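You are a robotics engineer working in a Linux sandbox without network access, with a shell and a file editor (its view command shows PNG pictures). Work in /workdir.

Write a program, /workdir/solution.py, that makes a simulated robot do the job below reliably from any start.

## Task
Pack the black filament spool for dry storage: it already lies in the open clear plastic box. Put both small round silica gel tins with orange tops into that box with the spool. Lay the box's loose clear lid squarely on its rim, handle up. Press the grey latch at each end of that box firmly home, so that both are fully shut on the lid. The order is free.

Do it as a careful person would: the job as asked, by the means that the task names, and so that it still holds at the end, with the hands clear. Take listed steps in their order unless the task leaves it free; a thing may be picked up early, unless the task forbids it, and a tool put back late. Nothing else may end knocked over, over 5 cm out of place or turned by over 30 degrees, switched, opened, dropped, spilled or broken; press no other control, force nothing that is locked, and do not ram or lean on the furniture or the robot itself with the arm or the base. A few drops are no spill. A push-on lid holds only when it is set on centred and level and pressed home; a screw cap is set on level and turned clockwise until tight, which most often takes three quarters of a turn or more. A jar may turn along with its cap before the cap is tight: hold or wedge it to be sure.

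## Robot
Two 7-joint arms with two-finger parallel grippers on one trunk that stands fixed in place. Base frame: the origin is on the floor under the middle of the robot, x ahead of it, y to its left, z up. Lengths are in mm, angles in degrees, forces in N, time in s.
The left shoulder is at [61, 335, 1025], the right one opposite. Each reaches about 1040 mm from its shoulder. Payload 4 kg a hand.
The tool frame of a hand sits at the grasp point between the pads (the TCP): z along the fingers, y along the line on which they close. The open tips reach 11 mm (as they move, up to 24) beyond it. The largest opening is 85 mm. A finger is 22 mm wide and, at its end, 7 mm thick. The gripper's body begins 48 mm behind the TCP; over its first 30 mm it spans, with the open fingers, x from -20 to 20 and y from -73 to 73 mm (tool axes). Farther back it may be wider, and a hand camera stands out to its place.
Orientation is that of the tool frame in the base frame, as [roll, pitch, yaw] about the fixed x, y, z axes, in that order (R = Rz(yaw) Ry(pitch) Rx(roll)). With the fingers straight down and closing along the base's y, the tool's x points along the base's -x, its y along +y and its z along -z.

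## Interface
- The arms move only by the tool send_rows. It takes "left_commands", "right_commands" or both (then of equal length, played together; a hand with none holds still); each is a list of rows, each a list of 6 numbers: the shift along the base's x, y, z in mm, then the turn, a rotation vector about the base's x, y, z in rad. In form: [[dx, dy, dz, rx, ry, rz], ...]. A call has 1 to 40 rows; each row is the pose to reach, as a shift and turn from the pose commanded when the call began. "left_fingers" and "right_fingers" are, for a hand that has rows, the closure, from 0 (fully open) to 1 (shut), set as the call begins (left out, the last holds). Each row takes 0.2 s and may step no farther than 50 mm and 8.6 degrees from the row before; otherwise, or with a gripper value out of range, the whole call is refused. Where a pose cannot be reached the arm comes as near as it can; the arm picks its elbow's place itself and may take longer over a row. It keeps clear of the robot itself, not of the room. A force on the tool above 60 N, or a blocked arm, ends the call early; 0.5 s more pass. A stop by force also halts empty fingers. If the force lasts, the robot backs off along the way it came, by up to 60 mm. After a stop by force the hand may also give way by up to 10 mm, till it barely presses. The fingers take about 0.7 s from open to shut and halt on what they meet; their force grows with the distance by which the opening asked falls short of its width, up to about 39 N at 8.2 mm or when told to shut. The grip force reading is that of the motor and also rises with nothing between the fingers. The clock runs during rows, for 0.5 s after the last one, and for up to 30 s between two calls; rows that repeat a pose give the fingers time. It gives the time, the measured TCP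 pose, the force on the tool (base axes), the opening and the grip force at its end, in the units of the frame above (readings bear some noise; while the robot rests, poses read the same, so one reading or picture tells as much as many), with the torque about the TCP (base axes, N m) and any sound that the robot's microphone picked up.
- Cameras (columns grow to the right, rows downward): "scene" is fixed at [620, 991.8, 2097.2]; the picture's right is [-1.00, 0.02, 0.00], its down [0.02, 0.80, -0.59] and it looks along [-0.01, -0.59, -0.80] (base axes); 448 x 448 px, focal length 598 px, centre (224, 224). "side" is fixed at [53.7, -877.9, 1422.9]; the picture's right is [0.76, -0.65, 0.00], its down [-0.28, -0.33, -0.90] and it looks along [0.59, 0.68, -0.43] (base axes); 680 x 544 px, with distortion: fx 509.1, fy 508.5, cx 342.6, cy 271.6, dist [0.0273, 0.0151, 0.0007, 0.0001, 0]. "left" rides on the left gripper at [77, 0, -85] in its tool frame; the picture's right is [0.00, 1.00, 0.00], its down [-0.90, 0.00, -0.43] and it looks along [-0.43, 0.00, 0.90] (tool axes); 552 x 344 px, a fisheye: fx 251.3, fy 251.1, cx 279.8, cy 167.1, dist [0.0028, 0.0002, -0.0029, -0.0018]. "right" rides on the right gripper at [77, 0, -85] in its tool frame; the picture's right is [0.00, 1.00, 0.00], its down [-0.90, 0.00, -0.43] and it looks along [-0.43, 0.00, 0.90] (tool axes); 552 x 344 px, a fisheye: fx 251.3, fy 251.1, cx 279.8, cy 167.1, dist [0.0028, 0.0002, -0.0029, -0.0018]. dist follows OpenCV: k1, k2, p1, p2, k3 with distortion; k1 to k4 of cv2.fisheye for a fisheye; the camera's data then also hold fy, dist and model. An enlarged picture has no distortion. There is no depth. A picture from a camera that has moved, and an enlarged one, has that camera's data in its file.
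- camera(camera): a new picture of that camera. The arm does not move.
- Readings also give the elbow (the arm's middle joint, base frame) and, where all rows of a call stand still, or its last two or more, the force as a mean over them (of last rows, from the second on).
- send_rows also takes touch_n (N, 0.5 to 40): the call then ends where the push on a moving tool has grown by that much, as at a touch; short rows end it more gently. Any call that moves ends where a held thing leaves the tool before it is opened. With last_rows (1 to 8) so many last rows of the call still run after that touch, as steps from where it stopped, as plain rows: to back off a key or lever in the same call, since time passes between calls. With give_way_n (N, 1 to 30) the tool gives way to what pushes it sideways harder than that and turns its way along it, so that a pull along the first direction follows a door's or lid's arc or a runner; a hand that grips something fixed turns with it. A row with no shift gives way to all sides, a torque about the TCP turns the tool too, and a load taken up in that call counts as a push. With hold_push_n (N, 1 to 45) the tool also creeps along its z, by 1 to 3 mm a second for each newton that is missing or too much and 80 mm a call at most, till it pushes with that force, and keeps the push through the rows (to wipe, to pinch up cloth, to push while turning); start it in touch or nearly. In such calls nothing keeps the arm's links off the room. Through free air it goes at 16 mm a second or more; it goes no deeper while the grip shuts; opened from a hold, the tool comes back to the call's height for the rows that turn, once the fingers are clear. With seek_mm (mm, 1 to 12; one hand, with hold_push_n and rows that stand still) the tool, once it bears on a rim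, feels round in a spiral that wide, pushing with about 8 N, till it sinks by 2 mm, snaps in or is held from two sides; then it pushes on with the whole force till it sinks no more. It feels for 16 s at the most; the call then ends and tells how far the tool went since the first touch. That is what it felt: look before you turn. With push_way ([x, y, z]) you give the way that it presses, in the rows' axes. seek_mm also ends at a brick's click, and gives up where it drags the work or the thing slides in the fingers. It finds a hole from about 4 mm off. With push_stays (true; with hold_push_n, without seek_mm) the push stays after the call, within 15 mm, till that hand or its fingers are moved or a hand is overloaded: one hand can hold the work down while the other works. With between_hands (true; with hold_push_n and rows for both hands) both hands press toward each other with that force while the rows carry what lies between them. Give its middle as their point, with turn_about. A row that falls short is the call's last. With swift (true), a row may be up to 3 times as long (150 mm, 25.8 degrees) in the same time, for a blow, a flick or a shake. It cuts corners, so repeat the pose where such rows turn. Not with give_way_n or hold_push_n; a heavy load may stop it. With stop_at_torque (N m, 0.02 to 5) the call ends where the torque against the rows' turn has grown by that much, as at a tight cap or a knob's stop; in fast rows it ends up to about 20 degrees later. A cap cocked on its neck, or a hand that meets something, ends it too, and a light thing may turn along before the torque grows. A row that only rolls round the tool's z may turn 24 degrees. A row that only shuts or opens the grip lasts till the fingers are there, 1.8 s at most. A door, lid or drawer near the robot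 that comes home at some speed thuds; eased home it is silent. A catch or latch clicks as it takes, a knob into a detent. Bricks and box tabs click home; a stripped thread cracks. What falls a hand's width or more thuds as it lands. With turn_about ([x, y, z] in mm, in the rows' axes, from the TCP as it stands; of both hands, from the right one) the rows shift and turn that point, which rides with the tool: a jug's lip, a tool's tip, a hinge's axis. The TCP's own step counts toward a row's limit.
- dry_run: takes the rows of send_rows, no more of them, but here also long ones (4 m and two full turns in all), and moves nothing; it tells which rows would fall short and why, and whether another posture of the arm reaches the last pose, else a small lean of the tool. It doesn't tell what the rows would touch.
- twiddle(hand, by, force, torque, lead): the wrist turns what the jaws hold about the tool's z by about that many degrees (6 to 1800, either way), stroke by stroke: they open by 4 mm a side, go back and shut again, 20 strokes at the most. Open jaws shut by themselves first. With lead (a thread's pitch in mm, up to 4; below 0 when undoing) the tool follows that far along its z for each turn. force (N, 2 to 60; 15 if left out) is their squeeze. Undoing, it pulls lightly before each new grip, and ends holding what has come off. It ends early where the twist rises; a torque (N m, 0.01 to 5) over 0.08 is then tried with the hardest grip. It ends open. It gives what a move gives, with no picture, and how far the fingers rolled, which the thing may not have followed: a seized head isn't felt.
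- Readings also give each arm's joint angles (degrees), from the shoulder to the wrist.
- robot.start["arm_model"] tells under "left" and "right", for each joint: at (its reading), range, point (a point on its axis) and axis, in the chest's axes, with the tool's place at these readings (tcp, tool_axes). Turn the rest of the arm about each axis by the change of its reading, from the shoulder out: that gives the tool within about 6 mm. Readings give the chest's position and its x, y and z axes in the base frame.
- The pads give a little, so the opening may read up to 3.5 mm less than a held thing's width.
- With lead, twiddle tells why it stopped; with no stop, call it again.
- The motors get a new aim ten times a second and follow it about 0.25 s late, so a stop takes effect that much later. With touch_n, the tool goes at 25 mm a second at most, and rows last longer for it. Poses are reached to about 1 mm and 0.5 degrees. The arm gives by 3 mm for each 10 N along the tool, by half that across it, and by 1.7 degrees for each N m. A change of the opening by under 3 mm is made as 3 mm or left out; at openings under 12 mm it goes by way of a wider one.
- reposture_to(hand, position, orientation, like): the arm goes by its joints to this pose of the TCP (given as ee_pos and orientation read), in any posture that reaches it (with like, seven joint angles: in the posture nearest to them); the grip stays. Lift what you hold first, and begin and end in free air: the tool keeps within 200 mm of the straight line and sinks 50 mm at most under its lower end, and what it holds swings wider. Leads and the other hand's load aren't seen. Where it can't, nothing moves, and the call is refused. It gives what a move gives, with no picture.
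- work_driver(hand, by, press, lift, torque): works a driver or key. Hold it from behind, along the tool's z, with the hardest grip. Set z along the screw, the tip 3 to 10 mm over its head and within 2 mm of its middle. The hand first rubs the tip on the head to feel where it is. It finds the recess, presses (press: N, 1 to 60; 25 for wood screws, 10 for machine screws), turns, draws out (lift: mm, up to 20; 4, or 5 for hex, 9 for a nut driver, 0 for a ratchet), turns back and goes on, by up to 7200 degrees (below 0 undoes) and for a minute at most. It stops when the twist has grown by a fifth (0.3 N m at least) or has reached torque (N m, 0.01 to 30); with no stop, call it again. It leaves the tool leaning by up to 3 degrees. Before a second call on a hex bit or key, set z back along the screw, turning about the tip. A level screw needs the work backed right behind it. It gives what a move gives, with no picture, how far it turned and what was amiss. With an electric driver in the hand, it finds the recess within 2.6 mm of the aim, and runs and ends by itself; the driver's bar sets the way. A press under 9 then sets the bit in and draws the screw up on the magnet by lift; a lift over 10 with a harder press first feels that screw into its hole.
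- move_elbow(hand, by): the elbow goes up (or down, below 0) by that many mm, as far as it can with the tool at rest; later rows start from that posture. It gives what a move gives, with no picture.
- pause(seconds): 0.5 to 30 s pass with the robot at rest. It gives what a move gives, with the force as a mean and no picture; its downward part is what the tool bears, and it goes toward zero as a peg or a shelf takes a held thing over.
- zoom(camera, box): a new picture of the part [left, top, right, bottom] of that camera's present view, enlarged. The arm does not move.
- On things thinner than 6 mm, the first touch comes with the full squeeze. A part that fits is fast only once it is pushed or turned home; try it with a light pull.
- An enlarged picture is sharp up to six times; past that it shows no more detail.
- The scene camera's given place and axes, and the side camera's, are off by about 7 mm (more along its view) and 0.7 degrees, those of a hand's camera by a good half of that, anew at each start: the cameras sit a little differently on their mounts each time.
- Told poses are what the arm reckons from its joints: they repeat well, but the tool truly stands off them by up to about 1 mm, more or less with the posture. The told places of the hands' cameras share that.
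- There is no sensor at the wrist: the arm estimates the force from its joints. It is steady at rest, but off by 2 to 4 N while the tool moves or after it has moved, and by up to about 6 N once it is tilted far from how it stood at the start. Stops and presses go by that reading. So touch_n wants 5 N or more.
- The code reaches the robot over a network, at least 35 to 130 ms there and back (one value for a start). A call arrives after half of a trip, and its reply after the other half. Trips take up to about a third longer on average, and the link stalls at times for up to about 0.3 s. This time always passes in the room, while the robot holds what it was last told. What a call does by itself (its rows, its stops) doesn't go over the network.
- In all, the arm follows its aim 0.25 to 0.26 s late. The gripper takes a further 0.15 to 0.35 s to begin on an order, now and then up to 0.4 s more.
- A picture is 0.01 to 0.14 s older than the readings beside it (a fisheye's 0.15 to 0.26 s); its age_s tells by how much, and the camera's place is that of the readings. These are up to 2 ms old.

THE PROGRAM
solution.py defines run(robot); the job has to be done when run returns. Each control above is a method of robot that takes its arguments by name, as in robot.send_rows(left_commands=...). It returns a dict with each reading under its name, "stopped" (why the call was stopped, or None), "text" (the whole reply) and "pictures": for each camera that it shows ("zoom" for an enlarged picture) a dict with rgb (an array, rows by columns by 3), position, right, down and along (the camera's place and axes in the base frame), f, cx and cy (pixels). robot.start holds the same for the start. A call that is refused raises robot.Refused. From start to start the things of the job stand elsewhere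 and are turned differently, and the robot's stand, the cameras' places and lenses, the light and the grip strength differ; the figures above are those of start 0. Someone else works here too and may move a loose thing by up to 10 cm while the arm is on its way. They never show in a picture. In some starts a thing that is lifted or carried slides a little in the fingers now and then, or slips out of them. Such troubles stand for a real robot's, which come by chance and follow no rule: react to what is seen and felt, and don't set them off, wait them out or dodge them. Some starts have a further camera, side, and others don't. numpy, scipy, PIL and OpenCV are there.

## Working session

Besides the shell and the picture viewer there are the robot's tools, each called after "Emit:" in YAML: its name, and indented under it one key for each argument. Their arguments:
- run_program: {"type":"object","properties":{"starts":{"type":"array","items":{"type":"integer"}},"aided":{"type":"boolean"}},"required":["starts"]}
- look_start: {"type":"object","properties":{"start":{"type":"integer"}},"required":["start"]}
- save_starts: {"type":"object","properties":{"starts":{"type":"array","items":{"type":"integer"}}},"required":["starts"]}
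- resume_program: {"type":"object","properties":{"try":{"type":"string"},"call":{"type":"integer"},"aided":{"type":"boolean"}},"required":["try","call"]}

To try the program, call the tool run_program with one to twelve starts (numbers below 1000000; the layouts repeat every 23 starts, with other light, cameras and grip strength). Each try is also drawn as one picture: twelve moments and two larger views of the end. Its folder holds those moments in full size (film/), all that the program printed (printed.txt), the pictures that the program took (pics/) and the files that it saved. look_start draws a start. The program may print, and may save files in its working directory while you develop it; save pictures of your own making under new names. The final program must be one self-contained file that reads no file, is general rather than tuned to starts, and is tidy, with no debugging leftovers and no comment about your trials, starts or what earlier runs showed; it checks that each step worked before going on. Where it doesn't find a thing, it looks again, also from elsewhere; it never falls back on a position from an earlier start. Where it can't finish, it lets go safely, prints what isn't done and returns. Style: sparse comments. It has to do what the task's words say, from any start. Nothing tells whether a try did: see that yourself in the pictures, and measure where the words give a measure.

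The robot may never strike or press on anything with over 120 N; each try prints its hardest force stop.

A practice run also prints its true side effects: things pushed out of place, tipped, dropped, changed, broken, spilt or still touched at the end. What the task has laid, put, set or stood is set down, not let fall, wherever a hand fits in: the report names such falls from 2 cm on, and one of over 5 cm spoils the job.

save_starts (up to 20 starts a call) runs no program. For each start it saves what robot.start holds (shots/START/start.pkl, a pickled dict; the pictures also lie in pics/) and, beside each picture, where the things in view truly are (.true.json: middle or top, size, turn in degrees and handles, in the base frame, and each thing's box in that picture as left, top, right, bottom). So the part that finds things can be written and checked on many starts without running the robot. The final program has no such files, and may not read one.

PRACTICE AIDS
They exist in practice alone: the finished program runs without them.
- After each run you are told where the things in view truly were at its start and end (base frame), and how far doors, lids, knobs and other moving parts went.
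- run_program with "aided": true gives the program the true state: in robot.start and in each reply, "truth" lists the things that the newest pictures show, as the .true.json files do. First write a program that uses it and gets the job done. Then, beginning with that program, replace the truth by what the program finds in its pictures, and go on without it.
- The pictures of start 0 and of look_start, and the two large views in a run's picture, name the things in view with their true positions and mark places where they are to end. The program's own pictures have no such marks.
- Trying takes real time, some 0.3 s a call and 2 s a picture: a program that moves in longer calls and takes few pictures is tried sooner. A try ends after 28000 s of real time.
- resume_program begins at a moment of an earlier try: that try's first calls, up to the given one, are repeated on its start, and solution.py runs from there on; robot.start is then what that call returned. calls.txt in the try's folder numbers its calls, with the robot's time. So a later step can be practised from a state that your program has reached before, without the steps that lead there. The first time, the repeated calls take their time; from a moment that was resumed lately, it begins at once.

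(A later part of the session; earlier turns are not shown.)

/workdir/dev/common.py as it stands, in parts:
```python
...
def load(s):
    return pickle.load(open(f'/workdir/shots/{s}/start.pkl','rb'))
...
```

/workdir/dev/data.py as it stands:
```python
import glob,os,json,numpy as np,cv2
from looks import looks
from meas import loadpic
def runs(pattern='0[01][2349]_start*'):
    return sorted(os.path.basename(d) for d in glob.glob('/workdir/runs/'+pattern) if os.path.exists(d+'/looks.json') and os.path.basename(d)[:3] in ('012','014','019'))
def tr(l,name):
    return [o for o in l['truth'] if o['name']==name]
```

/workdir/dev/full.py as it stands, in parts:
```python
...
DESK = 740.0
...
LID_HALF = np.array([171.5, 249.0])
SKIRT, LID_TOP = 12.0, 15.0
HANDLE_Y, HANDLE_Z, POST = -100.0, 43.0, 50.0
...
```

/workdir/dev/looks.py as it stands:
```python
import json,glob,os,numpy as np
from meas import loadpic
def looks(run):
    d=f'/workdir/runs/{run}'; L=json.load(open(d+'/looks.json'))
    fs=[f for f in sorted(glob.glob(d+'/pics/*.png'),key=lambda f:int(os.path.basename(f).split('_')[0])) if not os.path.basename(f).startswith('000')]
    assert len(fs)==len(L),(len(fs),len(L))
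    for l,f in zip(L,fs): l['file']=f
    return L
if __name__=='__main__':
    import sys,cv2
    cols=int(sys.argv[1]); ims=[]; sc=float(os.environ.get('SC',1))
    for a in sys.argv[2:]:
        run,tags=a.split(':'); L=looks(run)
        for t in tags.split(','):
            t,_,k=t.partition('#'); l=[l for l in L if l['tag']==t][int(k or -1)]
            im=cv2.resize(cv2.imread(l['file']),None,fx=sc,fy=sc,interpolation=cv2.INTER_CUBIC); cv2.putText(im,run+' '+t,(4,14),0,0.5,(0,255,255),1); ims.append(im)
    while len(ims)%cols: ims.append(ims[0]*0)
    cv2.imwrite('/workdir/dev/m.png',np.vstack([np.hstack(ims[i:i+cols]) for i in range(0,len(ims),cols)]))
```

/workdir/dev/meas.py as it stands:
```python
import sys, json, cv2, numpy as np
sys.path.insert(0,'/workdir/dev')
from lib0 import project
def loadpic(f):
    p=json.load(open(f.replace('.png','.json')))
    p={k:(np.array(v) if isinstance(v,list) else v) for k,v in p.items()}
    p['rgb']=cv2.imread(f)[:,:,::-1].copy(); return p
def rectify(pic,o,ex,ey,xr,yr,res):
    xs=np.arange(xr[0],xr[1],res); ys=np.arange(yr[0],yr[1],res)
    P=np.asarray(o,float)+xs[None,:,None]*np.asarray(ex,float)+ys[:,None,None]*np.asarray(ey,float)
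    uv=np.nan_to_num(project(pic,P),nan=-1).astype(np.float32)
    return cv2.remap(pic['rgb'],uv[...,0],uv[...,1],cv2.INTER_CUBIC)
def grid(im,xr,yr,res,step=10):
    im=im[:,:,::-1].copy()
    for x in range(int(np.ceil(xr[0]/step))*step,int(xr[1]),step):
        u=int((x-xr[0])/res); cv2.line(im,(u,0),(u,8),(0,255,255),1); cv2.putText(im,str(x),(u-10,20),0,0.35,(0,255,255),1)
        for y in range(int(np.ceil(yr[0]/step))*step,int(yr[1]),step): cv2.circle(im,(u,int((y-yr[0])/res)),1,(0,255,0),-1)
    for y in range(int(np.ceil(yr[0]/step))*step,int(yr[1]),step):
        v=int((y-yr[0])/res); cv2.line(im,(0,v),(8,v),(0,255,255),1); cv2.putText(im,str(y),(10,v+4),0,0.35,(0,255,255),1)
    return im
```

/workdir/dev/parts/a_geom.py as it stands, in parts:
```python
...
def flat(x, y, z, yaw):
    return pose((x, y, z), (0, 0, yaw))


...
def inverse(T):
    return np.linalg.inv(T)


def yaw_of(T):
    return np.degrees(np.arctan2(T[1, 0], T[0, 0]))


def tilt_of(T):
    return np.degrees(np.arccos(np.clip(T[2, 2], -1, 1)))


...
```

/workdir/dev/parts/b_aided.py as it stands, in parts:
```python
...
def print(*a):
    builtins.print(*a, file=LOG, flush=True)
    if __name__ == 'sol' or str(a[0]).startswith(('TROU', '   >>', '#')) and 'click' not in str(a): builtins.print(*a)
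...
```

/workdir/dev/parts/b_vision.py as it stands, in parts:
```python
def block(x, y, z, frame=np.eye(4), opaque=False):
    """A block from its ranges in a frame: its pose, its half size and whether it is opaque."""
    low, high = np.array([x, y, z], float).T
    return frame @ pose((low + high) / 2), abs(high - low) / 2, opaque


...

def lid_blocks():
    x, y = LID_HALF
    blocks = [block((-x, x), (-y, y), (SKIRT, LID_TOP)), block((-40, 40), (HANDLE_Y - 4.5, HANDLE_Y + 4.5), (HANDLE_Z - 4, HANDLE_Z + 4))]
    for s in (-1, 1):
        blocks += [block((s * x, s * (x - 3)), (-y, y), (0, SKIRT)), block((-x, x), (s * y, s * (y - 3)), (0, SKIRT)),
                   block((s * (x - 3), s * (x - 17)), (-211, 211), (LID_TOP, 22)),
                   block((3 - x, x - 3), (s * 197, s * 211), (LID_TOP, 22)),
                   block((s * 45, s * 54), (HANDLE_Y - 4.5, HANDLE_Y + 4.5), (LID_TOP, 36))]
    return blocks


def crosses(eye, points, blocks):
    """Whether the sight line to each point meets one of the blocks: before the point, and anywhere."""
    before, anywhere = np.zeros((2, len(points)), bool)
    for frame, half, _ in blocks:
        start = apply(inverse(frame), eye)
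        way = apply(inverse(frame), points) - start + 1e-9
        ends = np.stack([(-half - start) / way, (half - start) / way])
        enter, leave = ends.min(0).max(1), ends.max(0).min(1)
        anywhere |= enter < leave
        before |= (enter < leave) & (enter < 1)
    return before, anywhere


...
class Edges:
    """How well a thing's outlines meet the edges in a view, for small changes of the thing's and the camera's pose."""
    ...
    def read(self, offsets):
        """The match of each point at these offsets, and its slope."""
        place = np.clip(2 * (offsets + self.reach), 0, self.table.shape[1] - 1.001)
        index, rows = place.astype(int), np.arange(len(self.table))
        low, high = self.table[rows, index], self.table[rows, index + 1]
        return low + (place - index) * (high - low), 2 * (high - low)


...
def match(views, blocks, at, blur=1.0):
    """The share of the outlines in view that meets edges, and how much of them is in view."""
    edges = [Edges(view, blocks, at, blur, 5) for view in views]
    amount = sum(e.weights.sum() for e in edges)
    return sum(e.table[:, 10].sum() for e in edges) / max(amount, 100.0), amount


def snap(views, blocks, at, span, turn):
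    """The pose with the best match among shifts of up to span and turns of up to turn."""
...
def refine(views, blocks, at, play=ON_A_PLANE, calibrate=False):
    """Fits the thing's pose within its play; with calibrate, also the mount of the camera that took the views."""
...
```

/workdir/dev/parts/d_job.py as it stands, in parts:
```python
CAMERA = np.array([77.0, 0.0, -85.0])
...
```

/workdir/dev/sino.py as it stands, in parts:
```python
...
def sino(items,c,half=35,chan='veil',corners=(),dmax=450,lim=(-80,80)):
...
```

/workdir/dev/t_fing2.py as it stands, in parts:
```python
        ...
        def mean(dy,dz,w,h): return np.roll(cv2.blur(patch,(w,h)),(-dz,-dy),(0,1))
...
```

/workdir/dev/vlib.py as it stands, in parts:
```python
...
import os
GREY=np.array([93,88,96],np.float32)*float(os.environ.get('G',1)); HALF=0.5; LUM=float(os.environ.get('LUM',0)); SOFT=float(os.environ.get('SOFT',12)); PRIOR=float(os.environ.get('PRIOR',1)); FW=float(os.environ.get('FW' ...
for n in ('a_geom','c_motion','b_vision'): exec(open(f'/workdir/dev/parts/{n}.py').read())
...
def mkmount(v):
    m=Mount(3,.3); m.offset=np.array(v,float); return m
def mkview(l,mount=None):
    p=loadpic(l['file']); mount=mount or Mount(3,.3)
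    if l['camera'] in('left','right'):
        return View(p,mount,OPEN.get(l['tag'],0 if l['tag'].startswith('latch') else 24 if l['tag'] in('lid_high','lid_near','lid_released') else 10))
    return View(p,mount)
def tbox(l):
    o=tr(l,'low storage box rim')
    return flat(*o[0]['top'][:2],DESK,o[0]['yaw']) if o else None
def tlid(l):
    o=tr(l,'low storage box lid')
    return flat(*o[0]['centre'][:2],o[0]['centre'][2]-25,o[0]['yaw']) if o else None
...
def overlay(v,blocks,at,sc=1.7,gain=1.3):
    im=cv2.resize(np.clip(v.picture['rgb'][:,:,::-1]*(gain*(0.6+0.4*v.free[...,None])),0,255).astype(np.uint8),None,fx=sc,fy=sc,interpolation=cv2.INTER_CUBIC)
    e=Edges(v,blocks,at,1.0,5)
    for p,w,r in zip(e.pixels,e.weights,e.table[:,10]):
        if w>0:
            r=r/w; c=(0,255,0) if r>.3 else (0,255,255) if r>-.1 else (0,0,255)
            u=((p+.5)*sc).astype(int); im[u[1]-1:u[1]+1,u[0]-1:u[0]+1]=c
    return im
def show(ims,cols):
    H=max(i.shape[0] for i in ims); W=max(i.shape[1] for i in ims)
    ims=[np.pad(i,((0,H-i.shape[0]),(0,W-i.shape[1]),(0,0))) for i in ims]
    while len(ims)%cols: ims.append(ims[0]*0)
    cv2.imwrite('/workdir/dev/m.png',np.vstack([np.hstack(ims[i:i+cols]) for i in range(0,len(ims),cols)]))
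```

```bash
cd /workdir/dev; sed -i "s/os.environ.get('G',1)/os.environ.get('G',1.07)/; s/os.environ.get('LUM',0)/os.environ.get('LUM',0.2)/; s/os.environ.get('PRIOR',1)/os.environ.get('PRIOR',5)/" vlib.py
cat > t_l1.py <<'E'
from sino import *
MF=pickle.load(open('mounts_fit.pkl','rb'))
def lidviews(tags,rs=None):
    for run in rs or runs():
        for l in looks(run):
            if l['tag'] in tags and (run,l['camera']) in MF and tlid(l) is not None and tr(l,'low storage box lid')[0]['tilt']<1:
                yield run,l,mkview(l,mkmount(MF[run,l['camera']])),tlid(l)
if __name__=='__main__':
    ims=[]
    for run,l,v,T in lidviews(('lid_view','lid_high','lid_near'),['019_start2','019_start11','019_start12','019_start8']):
        im=cv2.resize(np.clip(v.rgb[:,:,::-1]*1.3,0,255).astype(np.uint8),None,fx=1.15,fy=1.15); ims.append(im)
    show(ims,3)
E
python3 t_l1.py
```

```text
(no output)
```

View /workdir/dev/m.png

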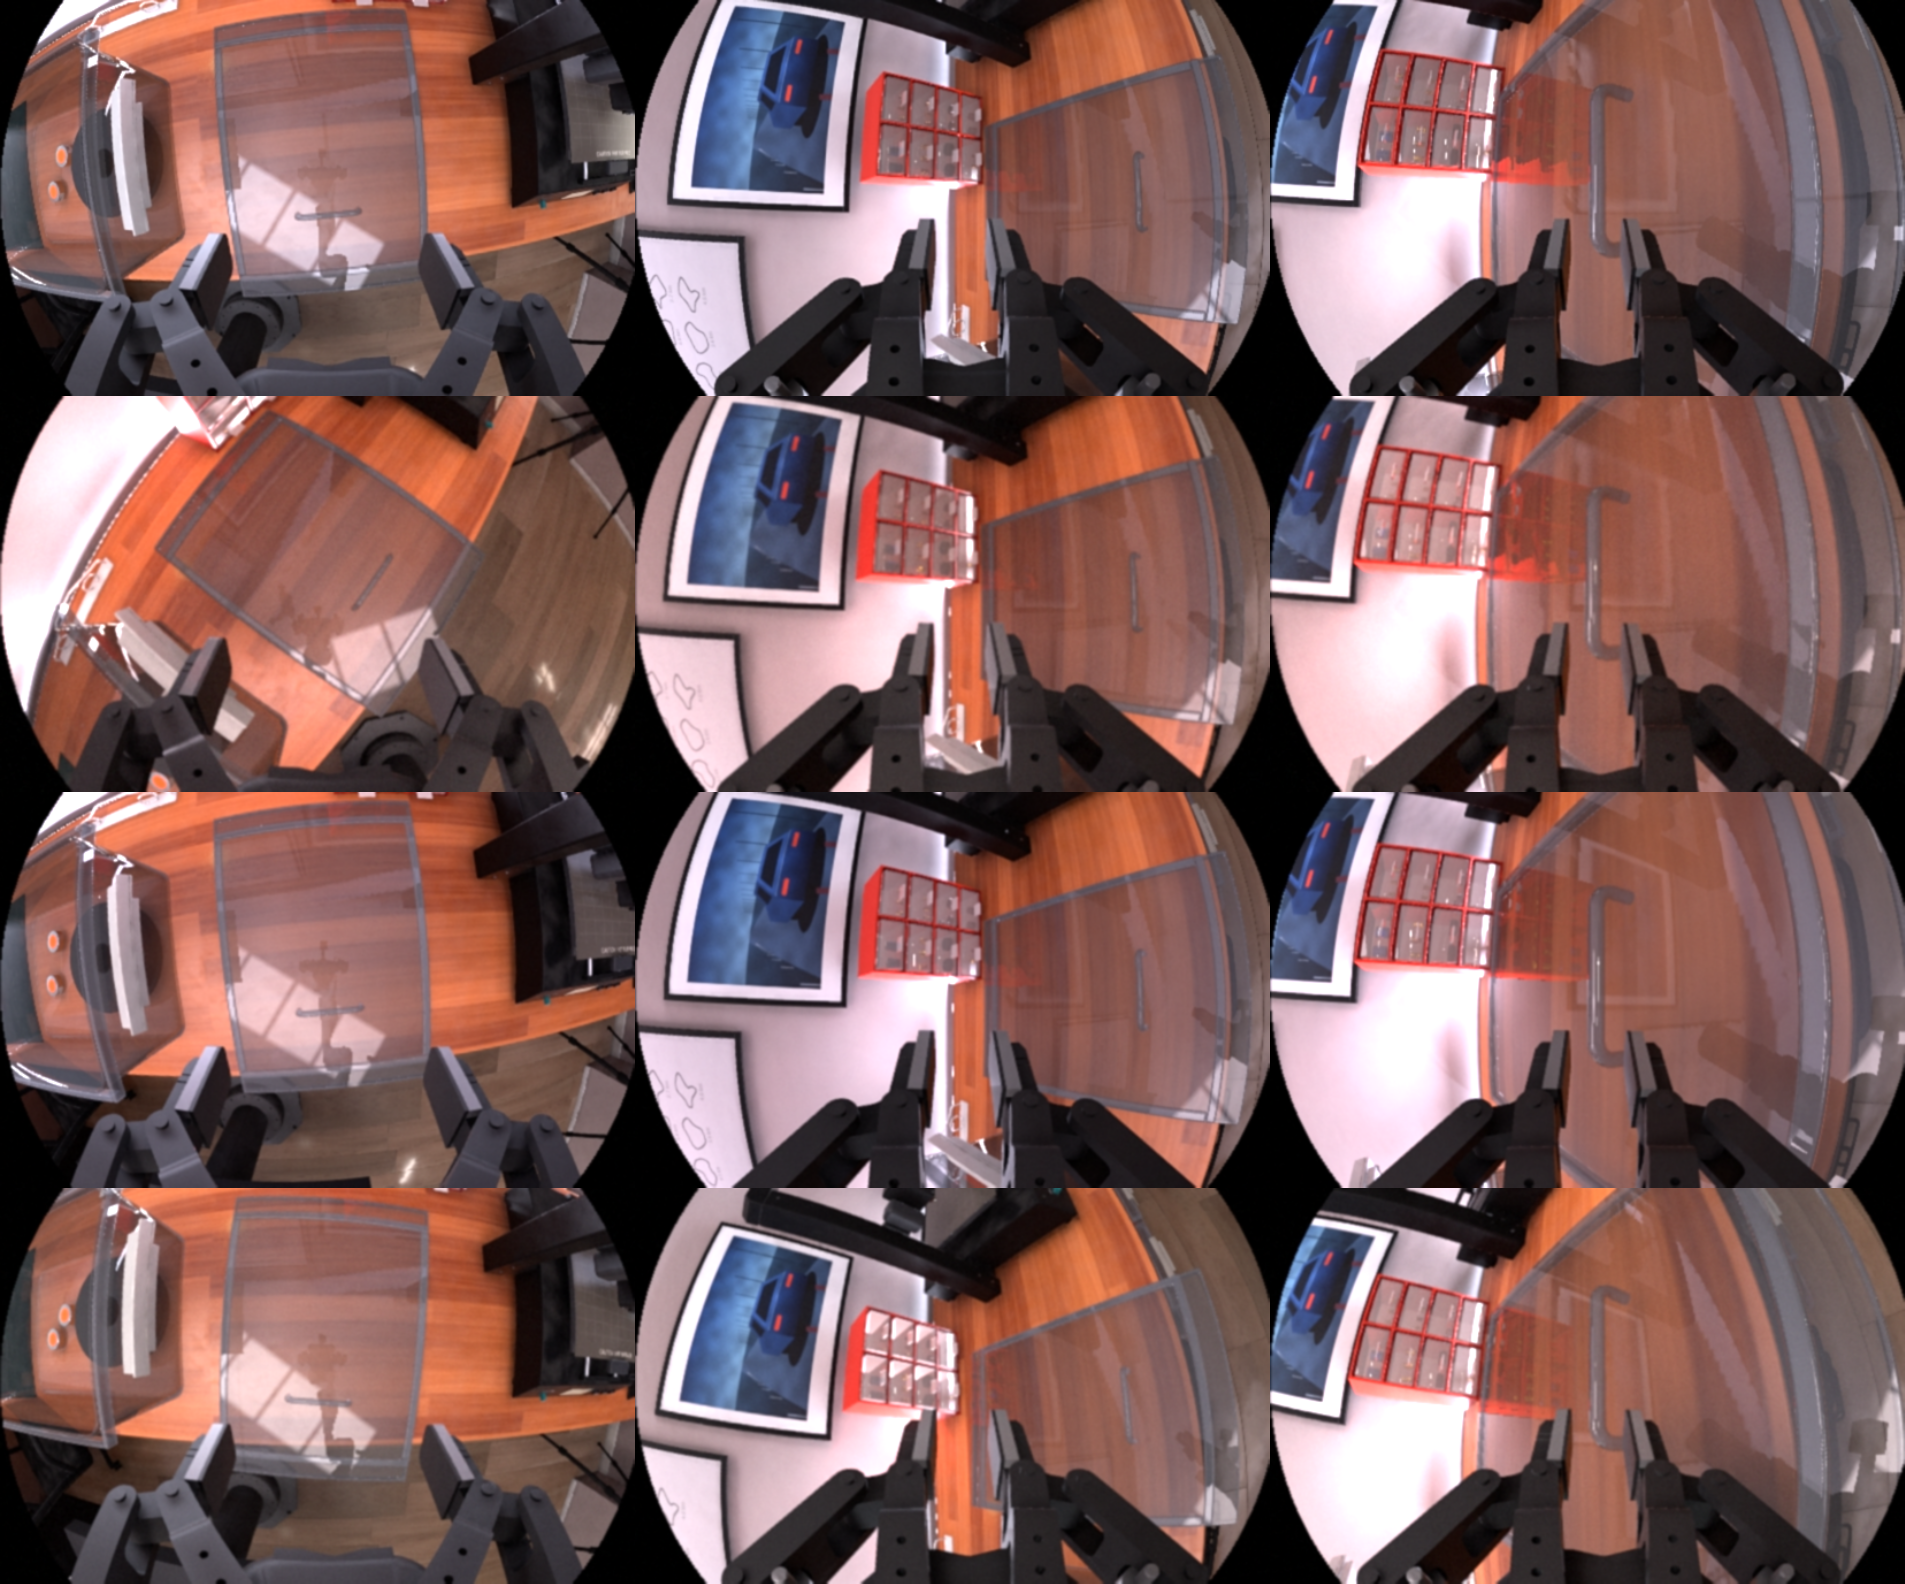

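```bash
cd /workdir/dev; cat > t_l2.py <<'E'
from t_l1 import *
A,B,C,D=[],[],[],[]
for run,l,v,T in lidviews(('lid_view','lid_high','lid_near','box')):
    for s in (0,180):
        A.append((v,T@flat(0,0,0,s),range(-180,181,40)))
        B.append((v,T@flat(0,0,0,s+90),range(-140,141,40)))
    C.append((v,T@flat(0,0,0,90),(-30,-10,10,30)))
show([sino(A,(165,15),corners=[(171.5,0),(171.5,15),(168.5,22),(154.5,22),(154.5,15)],dmax=650),sino(B,(228,15),half=50,corners=[(249,0),(249,15),(211,22),(197,22),(197,15),(211,15)],dmax=650),sino(C,(-100,43),half=20,corners=[(-104.5,39),(-95.5,39),(-104.5,47),(-95.5,47)],dmax=650)],3)
E
python3 t_l2.py
```

```text
(no output)
```

View /workdir/dev/m.png

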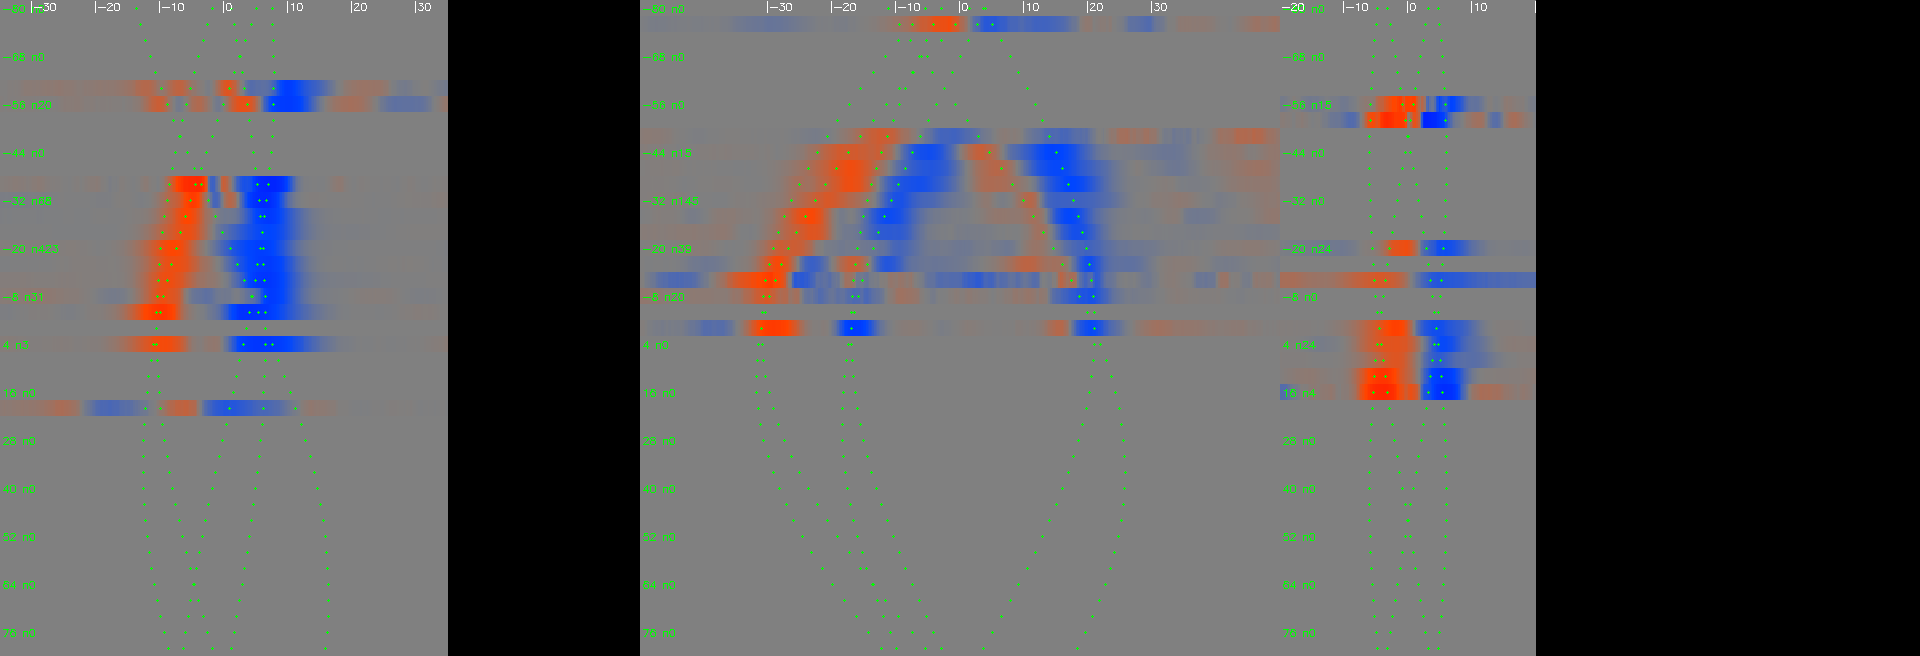

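```bash
cd /workdir/dev; cat > t_l3.py <<'E'
from t_l1 import *
D=[(v,T) for run,l,v,T in lidviews(('lid_view','lid_high','lid_near')) if run[:3]=='019' or l['tag']!='lid_near']
print(len(D))
def blocks(p):
    B=[block((-p['bl'],p['bl']),(HANDLE_Y-p['hw'],HANDLE_Y+p['hw']),(p['h0'],p['h1']))]
    for s in(-1,1):
        B+=[block((s*p['xi'],s*p['xo']),(-210,210),(p['z0'],p['z1'])),block((-168,168),(s*p['ri'],s*p['ro']),(p['r0'],p['r1'])),
            block((-171,171),(s*p['si'],s*p['so']),(p['s0'],p['s1'])),block((s*p['ti'],s*p['to']),(s*212,s*249),(p['s0'],p['s1'])),block((s*p['ti'],s*p['to']),(-s*212,-s*249),(p['s0'],p['s1'])),
            block((s*p['pi'],s*p['po']),(HANDLE_Y-p['hw'],HANDLE_Y+p['hw']),(15,36))]
    return B
p=dict(xi=155,xo=171.5,z0=15,z1=20,ri=197,ro=212,r0=15,r1=22,si=246,so=249,s0=0,s1=15,ti=168.5,to=171.5,bl=40,hw=4,h0=39,h1=47,pi=45,po=54)
def score(p):
    s=np.zeros(2)
    for v,b in D:
        e=Edges(v,blocks(p),b,0.8,3,); s+=[e.table[:,6].sum(),e.weights.sum()]
    return s[0]/s[1]
print(score(p))
for it in range(2):
    for k in p:
        if k=='bl': continue
        ds=np.array([-2,-1,0,1,2])*(1.3 if it==0 else .7); sc=[score({**p,k:p[k]+d}) for d in ds]
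        p[k]+=ds[np.argmax(sc)]; print(k,np.round(sc,3).tolist(),round(p[k],1),flush=True)
print({k:round(v,1) for k,v in p.items()})
show([overlay(v,blocks(p),b,1.7,1.3) for v,b in D[-3:]+D[:1]],2)
E
time python3 t_l3.py | tail -21
```

```text
po [0.499, 0.5, 0.499, 0.499, 0.499] 52.7
xi [0.494, 0.498, 0.5, 0.497, 0.49] 156.3
xo [0.497, 0.499, 0.5, 0.498, 0.493] 170.2
z0 [0.499, 0.499, 0.5, 0.499, 0.499] 16.3
z1 [0.499, 0.5, 0.5, 0.499, 0.498] 20.6
ri [0.497, 0.498, 0.5, 0.5, 0.5] 200.3
ro [0.5, 0.501, 0.5, 0.498, 0.494] 213.9
r0 [0.498, 0.5, 0.501, 0.502, 0.502] 19.0
r1 [0.5, 0.502, 0.502, 0.503, 0.503] 22.7
si [0.503, 0.503, 0.503, 0.502, 0.499] 245.3
so [0.499, 0.502, 0.503, 0.502, 0.5] 249.0
s0 [0.502, 0.503, 0.503, 0.504, 0.504] 2.7
s1 [0.502, 0.503, 0.504, 0.504, 0.503] 15.0
ti [0.504, 0.504, 0.504, 0.503, 0.503] 165.2
to [0.502, 0.503, 0.504, 0.504, 0.503] 172.2
hw [0.501, 0.503, 0.504, 0.504, 0.503] 4.0
h0 [0.504, 0.504, 0.504, 0.504, 0.504] 42.3
h1 [0.504, 0.504, 0.504, 0.504, 0.504] 45.7
pi [0.504, 0.504, 0.504, 0.504, 0.504] 45.0
po [0.504, 0.504, 0.504, 0.504, 0.504] 52.7
{'xi': 156.3, 'xo': 170.2, 'z0': 16.3, 'z1': 20.6, 'ri': 200.3, 'ro': 213.9, 'r0': 19.0, 'r1': 22.7, 'si': 245.3, 'so': 249.0, 's0': 2.7, 's1': 15.0, 'ti': 165.2, 'to': 172.2, 'bl': 40, 'hw': 4.0, 'h0': 42.3, 'h1': 45.7, 'pi': 45.0, 'po': 52.7}
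real	1m8.239s
user	1m8.158s
sys	0m0.271s
```

View /workdir/dev/m.png

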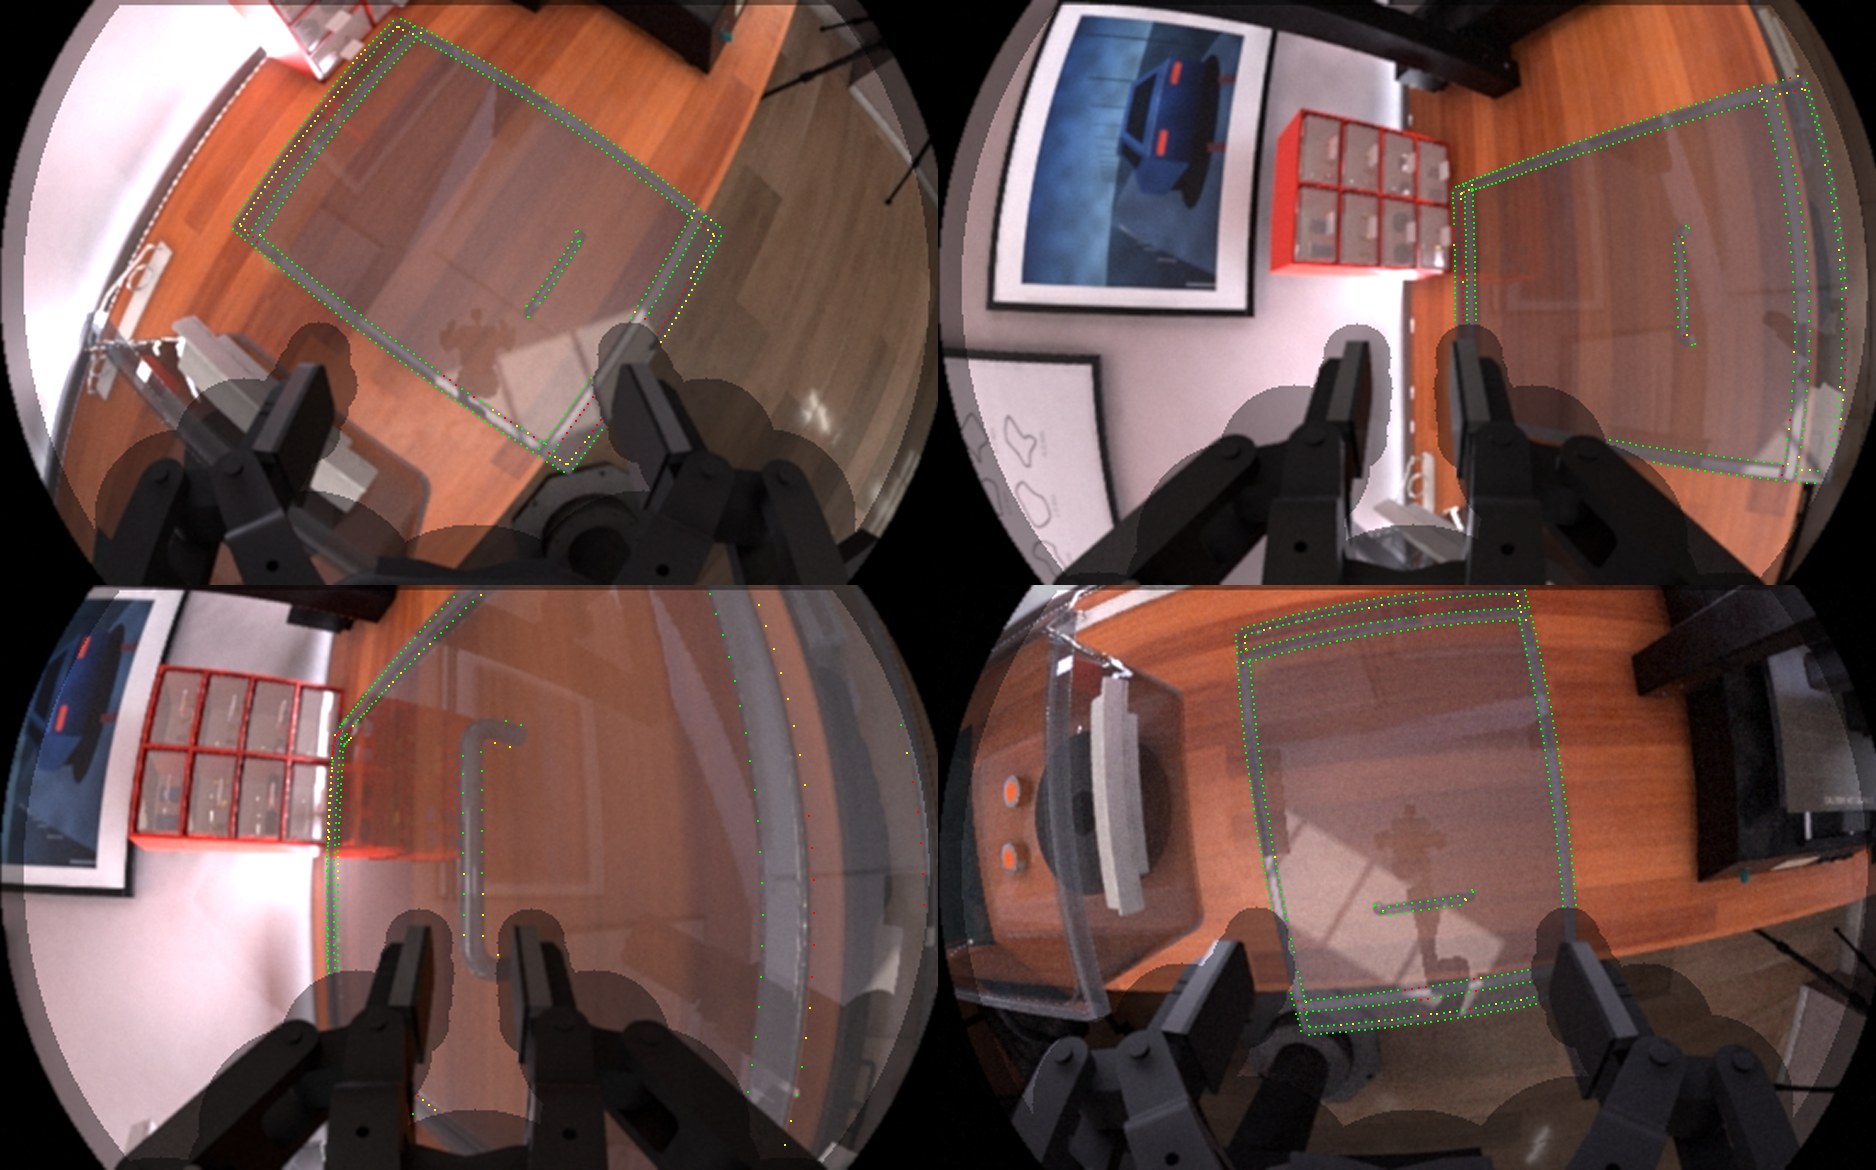

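```bash
cd /workdir/dev; python3 - <<'E'
s=open('parts/b_vision.py').read()
a=s.index('def lid_blocks'); b=s.index('def crosses')
s=s[:a]+'''def handle_blocks():
    y = (HANDLE_Y - 4, HANDLE_Y + 4)
    return [block((-40, 40), y, (HANDLE_Z - 3, HANDLE_Z + 3))] + [block((s * 45, s * 53), y, (LID_TOP, 36)) for s in (-1, 1)]


def lid_blocks():
    (x, y), blocks = LID_HALF, handle_blocks()
    for s in (-1, 1):
        blocks += [block((s * 156, s * 170.3), (-212, 212), (16, 21)), block((-x, x), (s * 199, s * 212.5), (17, 22)),
                   block((-x, x), (s * (y - 3.5), s * y), (2, LID_TOP))]
        blocks += [block((s * (x - 6), s * x), (t * 212, t * y), (2, LID_TOP)) for t in (-1, 1)]
    return blocks


'''+s[b:]
open('parts/b_vision.py','w').write(s)
E
cat > t_l4.py <<'E'
from t_l1 import *
from collections import defaultdict
R=defaultdict(list); bl=lid_blocks()
for run,l,v,T in lidviews(('lid_view','lid_high','lid_near','lidded','lid_released')):
    if run[:3]!='019' and l['tag'] in('lid_near','lid_high','lid_released'): continue
    at=refine([v],bl,snap([v],bl,T@flat(7,-6,0,1.5),15,3)) if l['tag'] not in('lid_near','lid_released') else refine([v],bl,T@flat(2,-2,0,.3))
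    e=err(at,T); m=match([v],bl,at); R[l['tag']].append([*e,m[0]])
    if l['tag'] in('lidded','lid_released'): print(run,l['tag'],e,np.round(m,2),'lid-box',err(T,tbox(l)),T[2,3]-DESK)
for k,r in R.items(): print(k,len(r),np.mean(r,0),np.std(r,0),np.abs(r).max(0),np.min(r,0)[3])
E
python3 t_l4.py
```

```text
012_start1 lidded [ 3.4   0.71 -0.06] [  0.55 522.29] lid-box [0. 0. 0.] 228.0
012_start3 lidded [1.73 1.11 1.04] [  0.42 528.04] lid-box [1. 1. 0.] 228.0
012_start4 lidded [ 0.93  0.1  -0.03] [  0.63 520.36] lid-box [ 0.71  0.71 -0.  ] 228.0
012_start5 lidded [ 1.17 -0.01  0.94] [  0.49 524.33] lid-box [0. 0. 0.] 228.0
012_start6 lidded [1.25 1.68 1.22] [  0.55 522.35] lid-box [ 0. -1.  0.] 228.0
014_start10 lidded [-0.58 -0.49  0.12] [  0.54 526.96] lid-box [0. 0. 0.] 228.0
014_start13 lidded [ 3.97 -1.39 -0.09] [  0.49 531.08] lid-box [1. 0. 0.] 228.0
014_start14 lidded [2.11 1.29 0.1 ] [  0.66 474.81] lid-box [-0.    1.41 -0.  ] 228.0
014_start7 lidded [1.19 0.93 1.03] [  0.48 517.4 ] lid-box [ 1. -2.  0.] 228.0
019_start11 lid_released [2.04 1.11 0.36] [  0.23 288.29] lid-box [ 1.41 -0.02  0.  ] 228.0
019_start11 lidded [ 1.39  4.85 -0.13] [  0.53 521.58] lid-box [ 1.41 -0.02  0.  ] 228.0
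019_start12 lid_released [ 0.1   2.27 -0.18] [  0.34 264.6 ] lid-box [0. 0. 0.] 228.0
019_start12 lidded [1.97 0.8  1.44] [  0.46 516.47] lid-box [0. 0. 0.] 228.0
019_start14 lid_released [5.76 3.25 1.57] [  0.27 271.05] lid-box [-0.71  0.71 -0.  ] 228.0
019_start14 lidded [4.36 1.65 0.07] [  0.64 522.75] lid-box [-0.71  0.71 -0.  ] 228.0
019_start2 lid_released [-4.59 -0.23 -0.53] [  0.31 284.64] lid-box [0. 2. 0.] 228.0
019_start2 lidded [ 1.56 -0.44  0.21] [  0.45 530.07] lid-box [0. 2. 0.] 228.0
019_start8 lid_released [-1.57  1.09 -0.17] [  0.39 297.37] lid-box [0. 0. 0.] 228.0
019_start8 lidded [1.18 1.3  1.16] [  0.48 527.99] lid-box [0. 0. 0.] 228.0
019_start9 lid_released [-0.78  0.62  1.38] [  0.31 278.04] lid-box [ 2.11 -0.74  0.  ] 228.0
019_start9 lidded [-0.62  2.45 -0.01] [  0.6  522.52] lid-box [ 2.11 -0.74  0.  ] 228.0
lid_view 52 [-0.68  0.21 -0.05  0.6 ] [1.27 1.5  0.25 0.07] [3.02 4.43 0.55 0.7 ] 0.3976582608152483
lidded 15 [1.67 0.97 0.47 0.53] [1.36 1.41 0.56 0.07] [4.36 4.85 1.44 0.66] 0.4202017843753045
lid_high 6 [0.3  1.23 0.15 0.4 ] [1.48 1.89 0.24 0.1 ] [2.52 4.03 0.5  0.57] 0.27975989133359536
lid_near 6 [7.39 1.77 1.15 0.44] [2.72 2.38 0.89 0.08] [11.31  4.84  2.72  0.57] 0.34123493004414596
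lid_released 6 [0.16 1.35 0.4  0.31] [3.2  1.13 0.8  0.05] [5.76 3.25 1.57 0.39] 0.22678628809877743
```

```bash
cd /workdir/dev; cat > t_l5.py <<'E'
from t_l1 import *
for run in runs():
    if run[:3]!='019': continue
    ref=None; print(run)
    for l in looks(run):
        if l['tag'] in('lid_gripped','lid_lifted','lid_up','lid_middle','lid_above','lid_hover','lid_down') and tlid(l) is not None:
            v=mkview(l); H=v.told@inverse(CAMERA); T=tlid(l); o=tr(l,'low storage box lid')[0]
            hd=np.array(o['handles'][0]) if 'handles' in o else None
            if ref is None: ref=inverse(H)@T
            P=H@ref; D=inverse(flat(*P[:3,3],yaw_of(P)))@T
            print('  ',l['tag'],D[:3,3].round(1),round(yaw_of(D),1),'tilt',o['tilt'],'tooltilt',round(tilt_of(P),1))
E
python3 t_l5.py; SC=1.15 python3 looks.py 3 '019_start2:lid_gripped,lid_lifted,lid_up,lid_middle,lid_above,lid_hover' '019_start9:lid_lifted,lid_up,lid_hover' '019_start8:lid_lifted,lid_up,lid_hover'
```

```text
019_start11
   lid_gripped [-0. -0.  0.] 0.0 tilt 0 tooltilt 0.0
   lid_lifted [-1.4 -2.3 -7.4] 1.0 tilt 0 tooltilt 3.8
   lid_up [-0.9 -2.4 -7.1] 0.9 tilt 1 tooltilt 3.9
   lid_middle [ -2.    1.4 -12.5] 0.8 tilt 2 tooltilt 3.9
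   lid_above [ -3.    1.6 -11.7] 1.0 tilt 2 tooltilt 3.9
   lid_hover [ -2.2   1.6 -11.5] 1.0 tilt 2 tooltilt 3.8
   lid_down [ -2.5   1.3 -10.2] 0.9 tilt 0 tooltilt 4.6
019_start12
   lid_gripped [0. 0. 0.] 0.0 tilt 0 tooltilt 0.0
   lid_lifted [ -1.4   0.4 -13.1] 0.8 tilt 2 tooltilt 3.9
   lid_up [ -2.    0.2 -12.8] 0.7 tilt 2 tooltilt 4.3
   lid_middle [ -2.3   0.2 -13.7] 0.7 tilt 2 tooltilt 4.3
   lid_above [ -1.9   0.4 -13.6] 0.9 tilt 2 tooltilt 4.2
   lid_hover [ -2.2   0.1 -12.5] 0.5 tilt 2 tooltilt 3.9
   lid_down [-1.  -0.3 -9.7] -0.6 tilt 0 tooltilt 4.3
019_start14
   lid_gripped [0. 0. 0.] 0.0 tilt 0 tooltilt 0.0
   lid_lifted [-0.8 -2.4 -6.6] 0.7 tilt 0 tooltilt 3.4
   lid_up [-0.4 -3.  -7.2] 0.2 tilt 0 tooltilt 3.6
   lid_middle [-0.7 -2.1 -5.5] 0.1 tilt 0 tooltilt 3.6
   lid_above [-1.  -1.9 -5.2] 0.2 tilt 1 tooltilt 3.4
   lid_hover [-0.6 -2.2 -6.1] 0.8 tilt 1 tooltilt 3.7
   lid_down [ 1.1 -2.2 -5.7] -0.4 tilt 0 tooltilt 3.5
019_start2
   lid_gripped [ 0. -0.  0.] 0.0 tilt 0 tooltilt 0.0
   lid_lifted [-0.5 -2.2 -7.9] 0.7 tilt 0 tooltilt 4.0
   lid_up [ -1.4   0.2 -12.6] 0.7 tilt 2 tooltilt 4.2
   lid_middle [ -0.8   0.3 -12.8] 1.0 tilt 2 tooltilt 4.1
   lid_above [ -1.1   1.  -13.1] 0.9 tilt 2 tooltilt 4.2
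   lid_hover [ -0.9   0.9 -12.4] 1.0 tilt 2 tooltilt 4.2
   lid_down [ -0.    1.3 -10.1] -0.1 tilt 0 tooltilt 4.6
019_start8
   lid_gripped [ 0.  0. -0.] 0.0 tilt 0 tooltilt 0.0
   lid_lifted [-1.3 -2.3 -7. ] 1.1 tilt 1 tooltilt 3.8
   lid_up [-0.6 -2.5 -7.1] 1.0 tilt 0 tooltilt 3.8
   lid_middle [-0.6 -2.8 -7.1] 0.2 tilt 1 tooltilt 4.0
   lid_above [-0.5 -3.2 -7.8] 0.2 tilt 1 tooltilt 3.9
   lid_hover [-1.2 -3.5 -8. ] 0.2 tilt 1 tooltilt 3.9
   lid_down [-0.2 -3.9 -7.8] -0.1 tilt 0 tooltilt 4.3
019_start9
   lid_gripped [ 0.  0. -0.] 0.0 tilt 0 tooltilt 0.0
   lid_lifted [-0.6 -1.6 -6.5] 0.9 tilt 0 tooltilt 3.9
   lid_up [-0.5 -1.3 -6.9] -0.1 tilt 1 tooltilt 3.9
   lid_middle [ -2.    1.4 -11.9] 1.1 tilt 2 tooltilt 3.6
   lid_above [ -3.    0.6 -12.2] 0.8 tilt 2 tooltilt 3.8
   lid_hover [ -2.1   0.7 -11.6] 0.6 tilt 2 tooltilt 3.8
   lid_down [-3.   0.2 -9.4] 0.9 tilt 0 tooltilt 4.0
```

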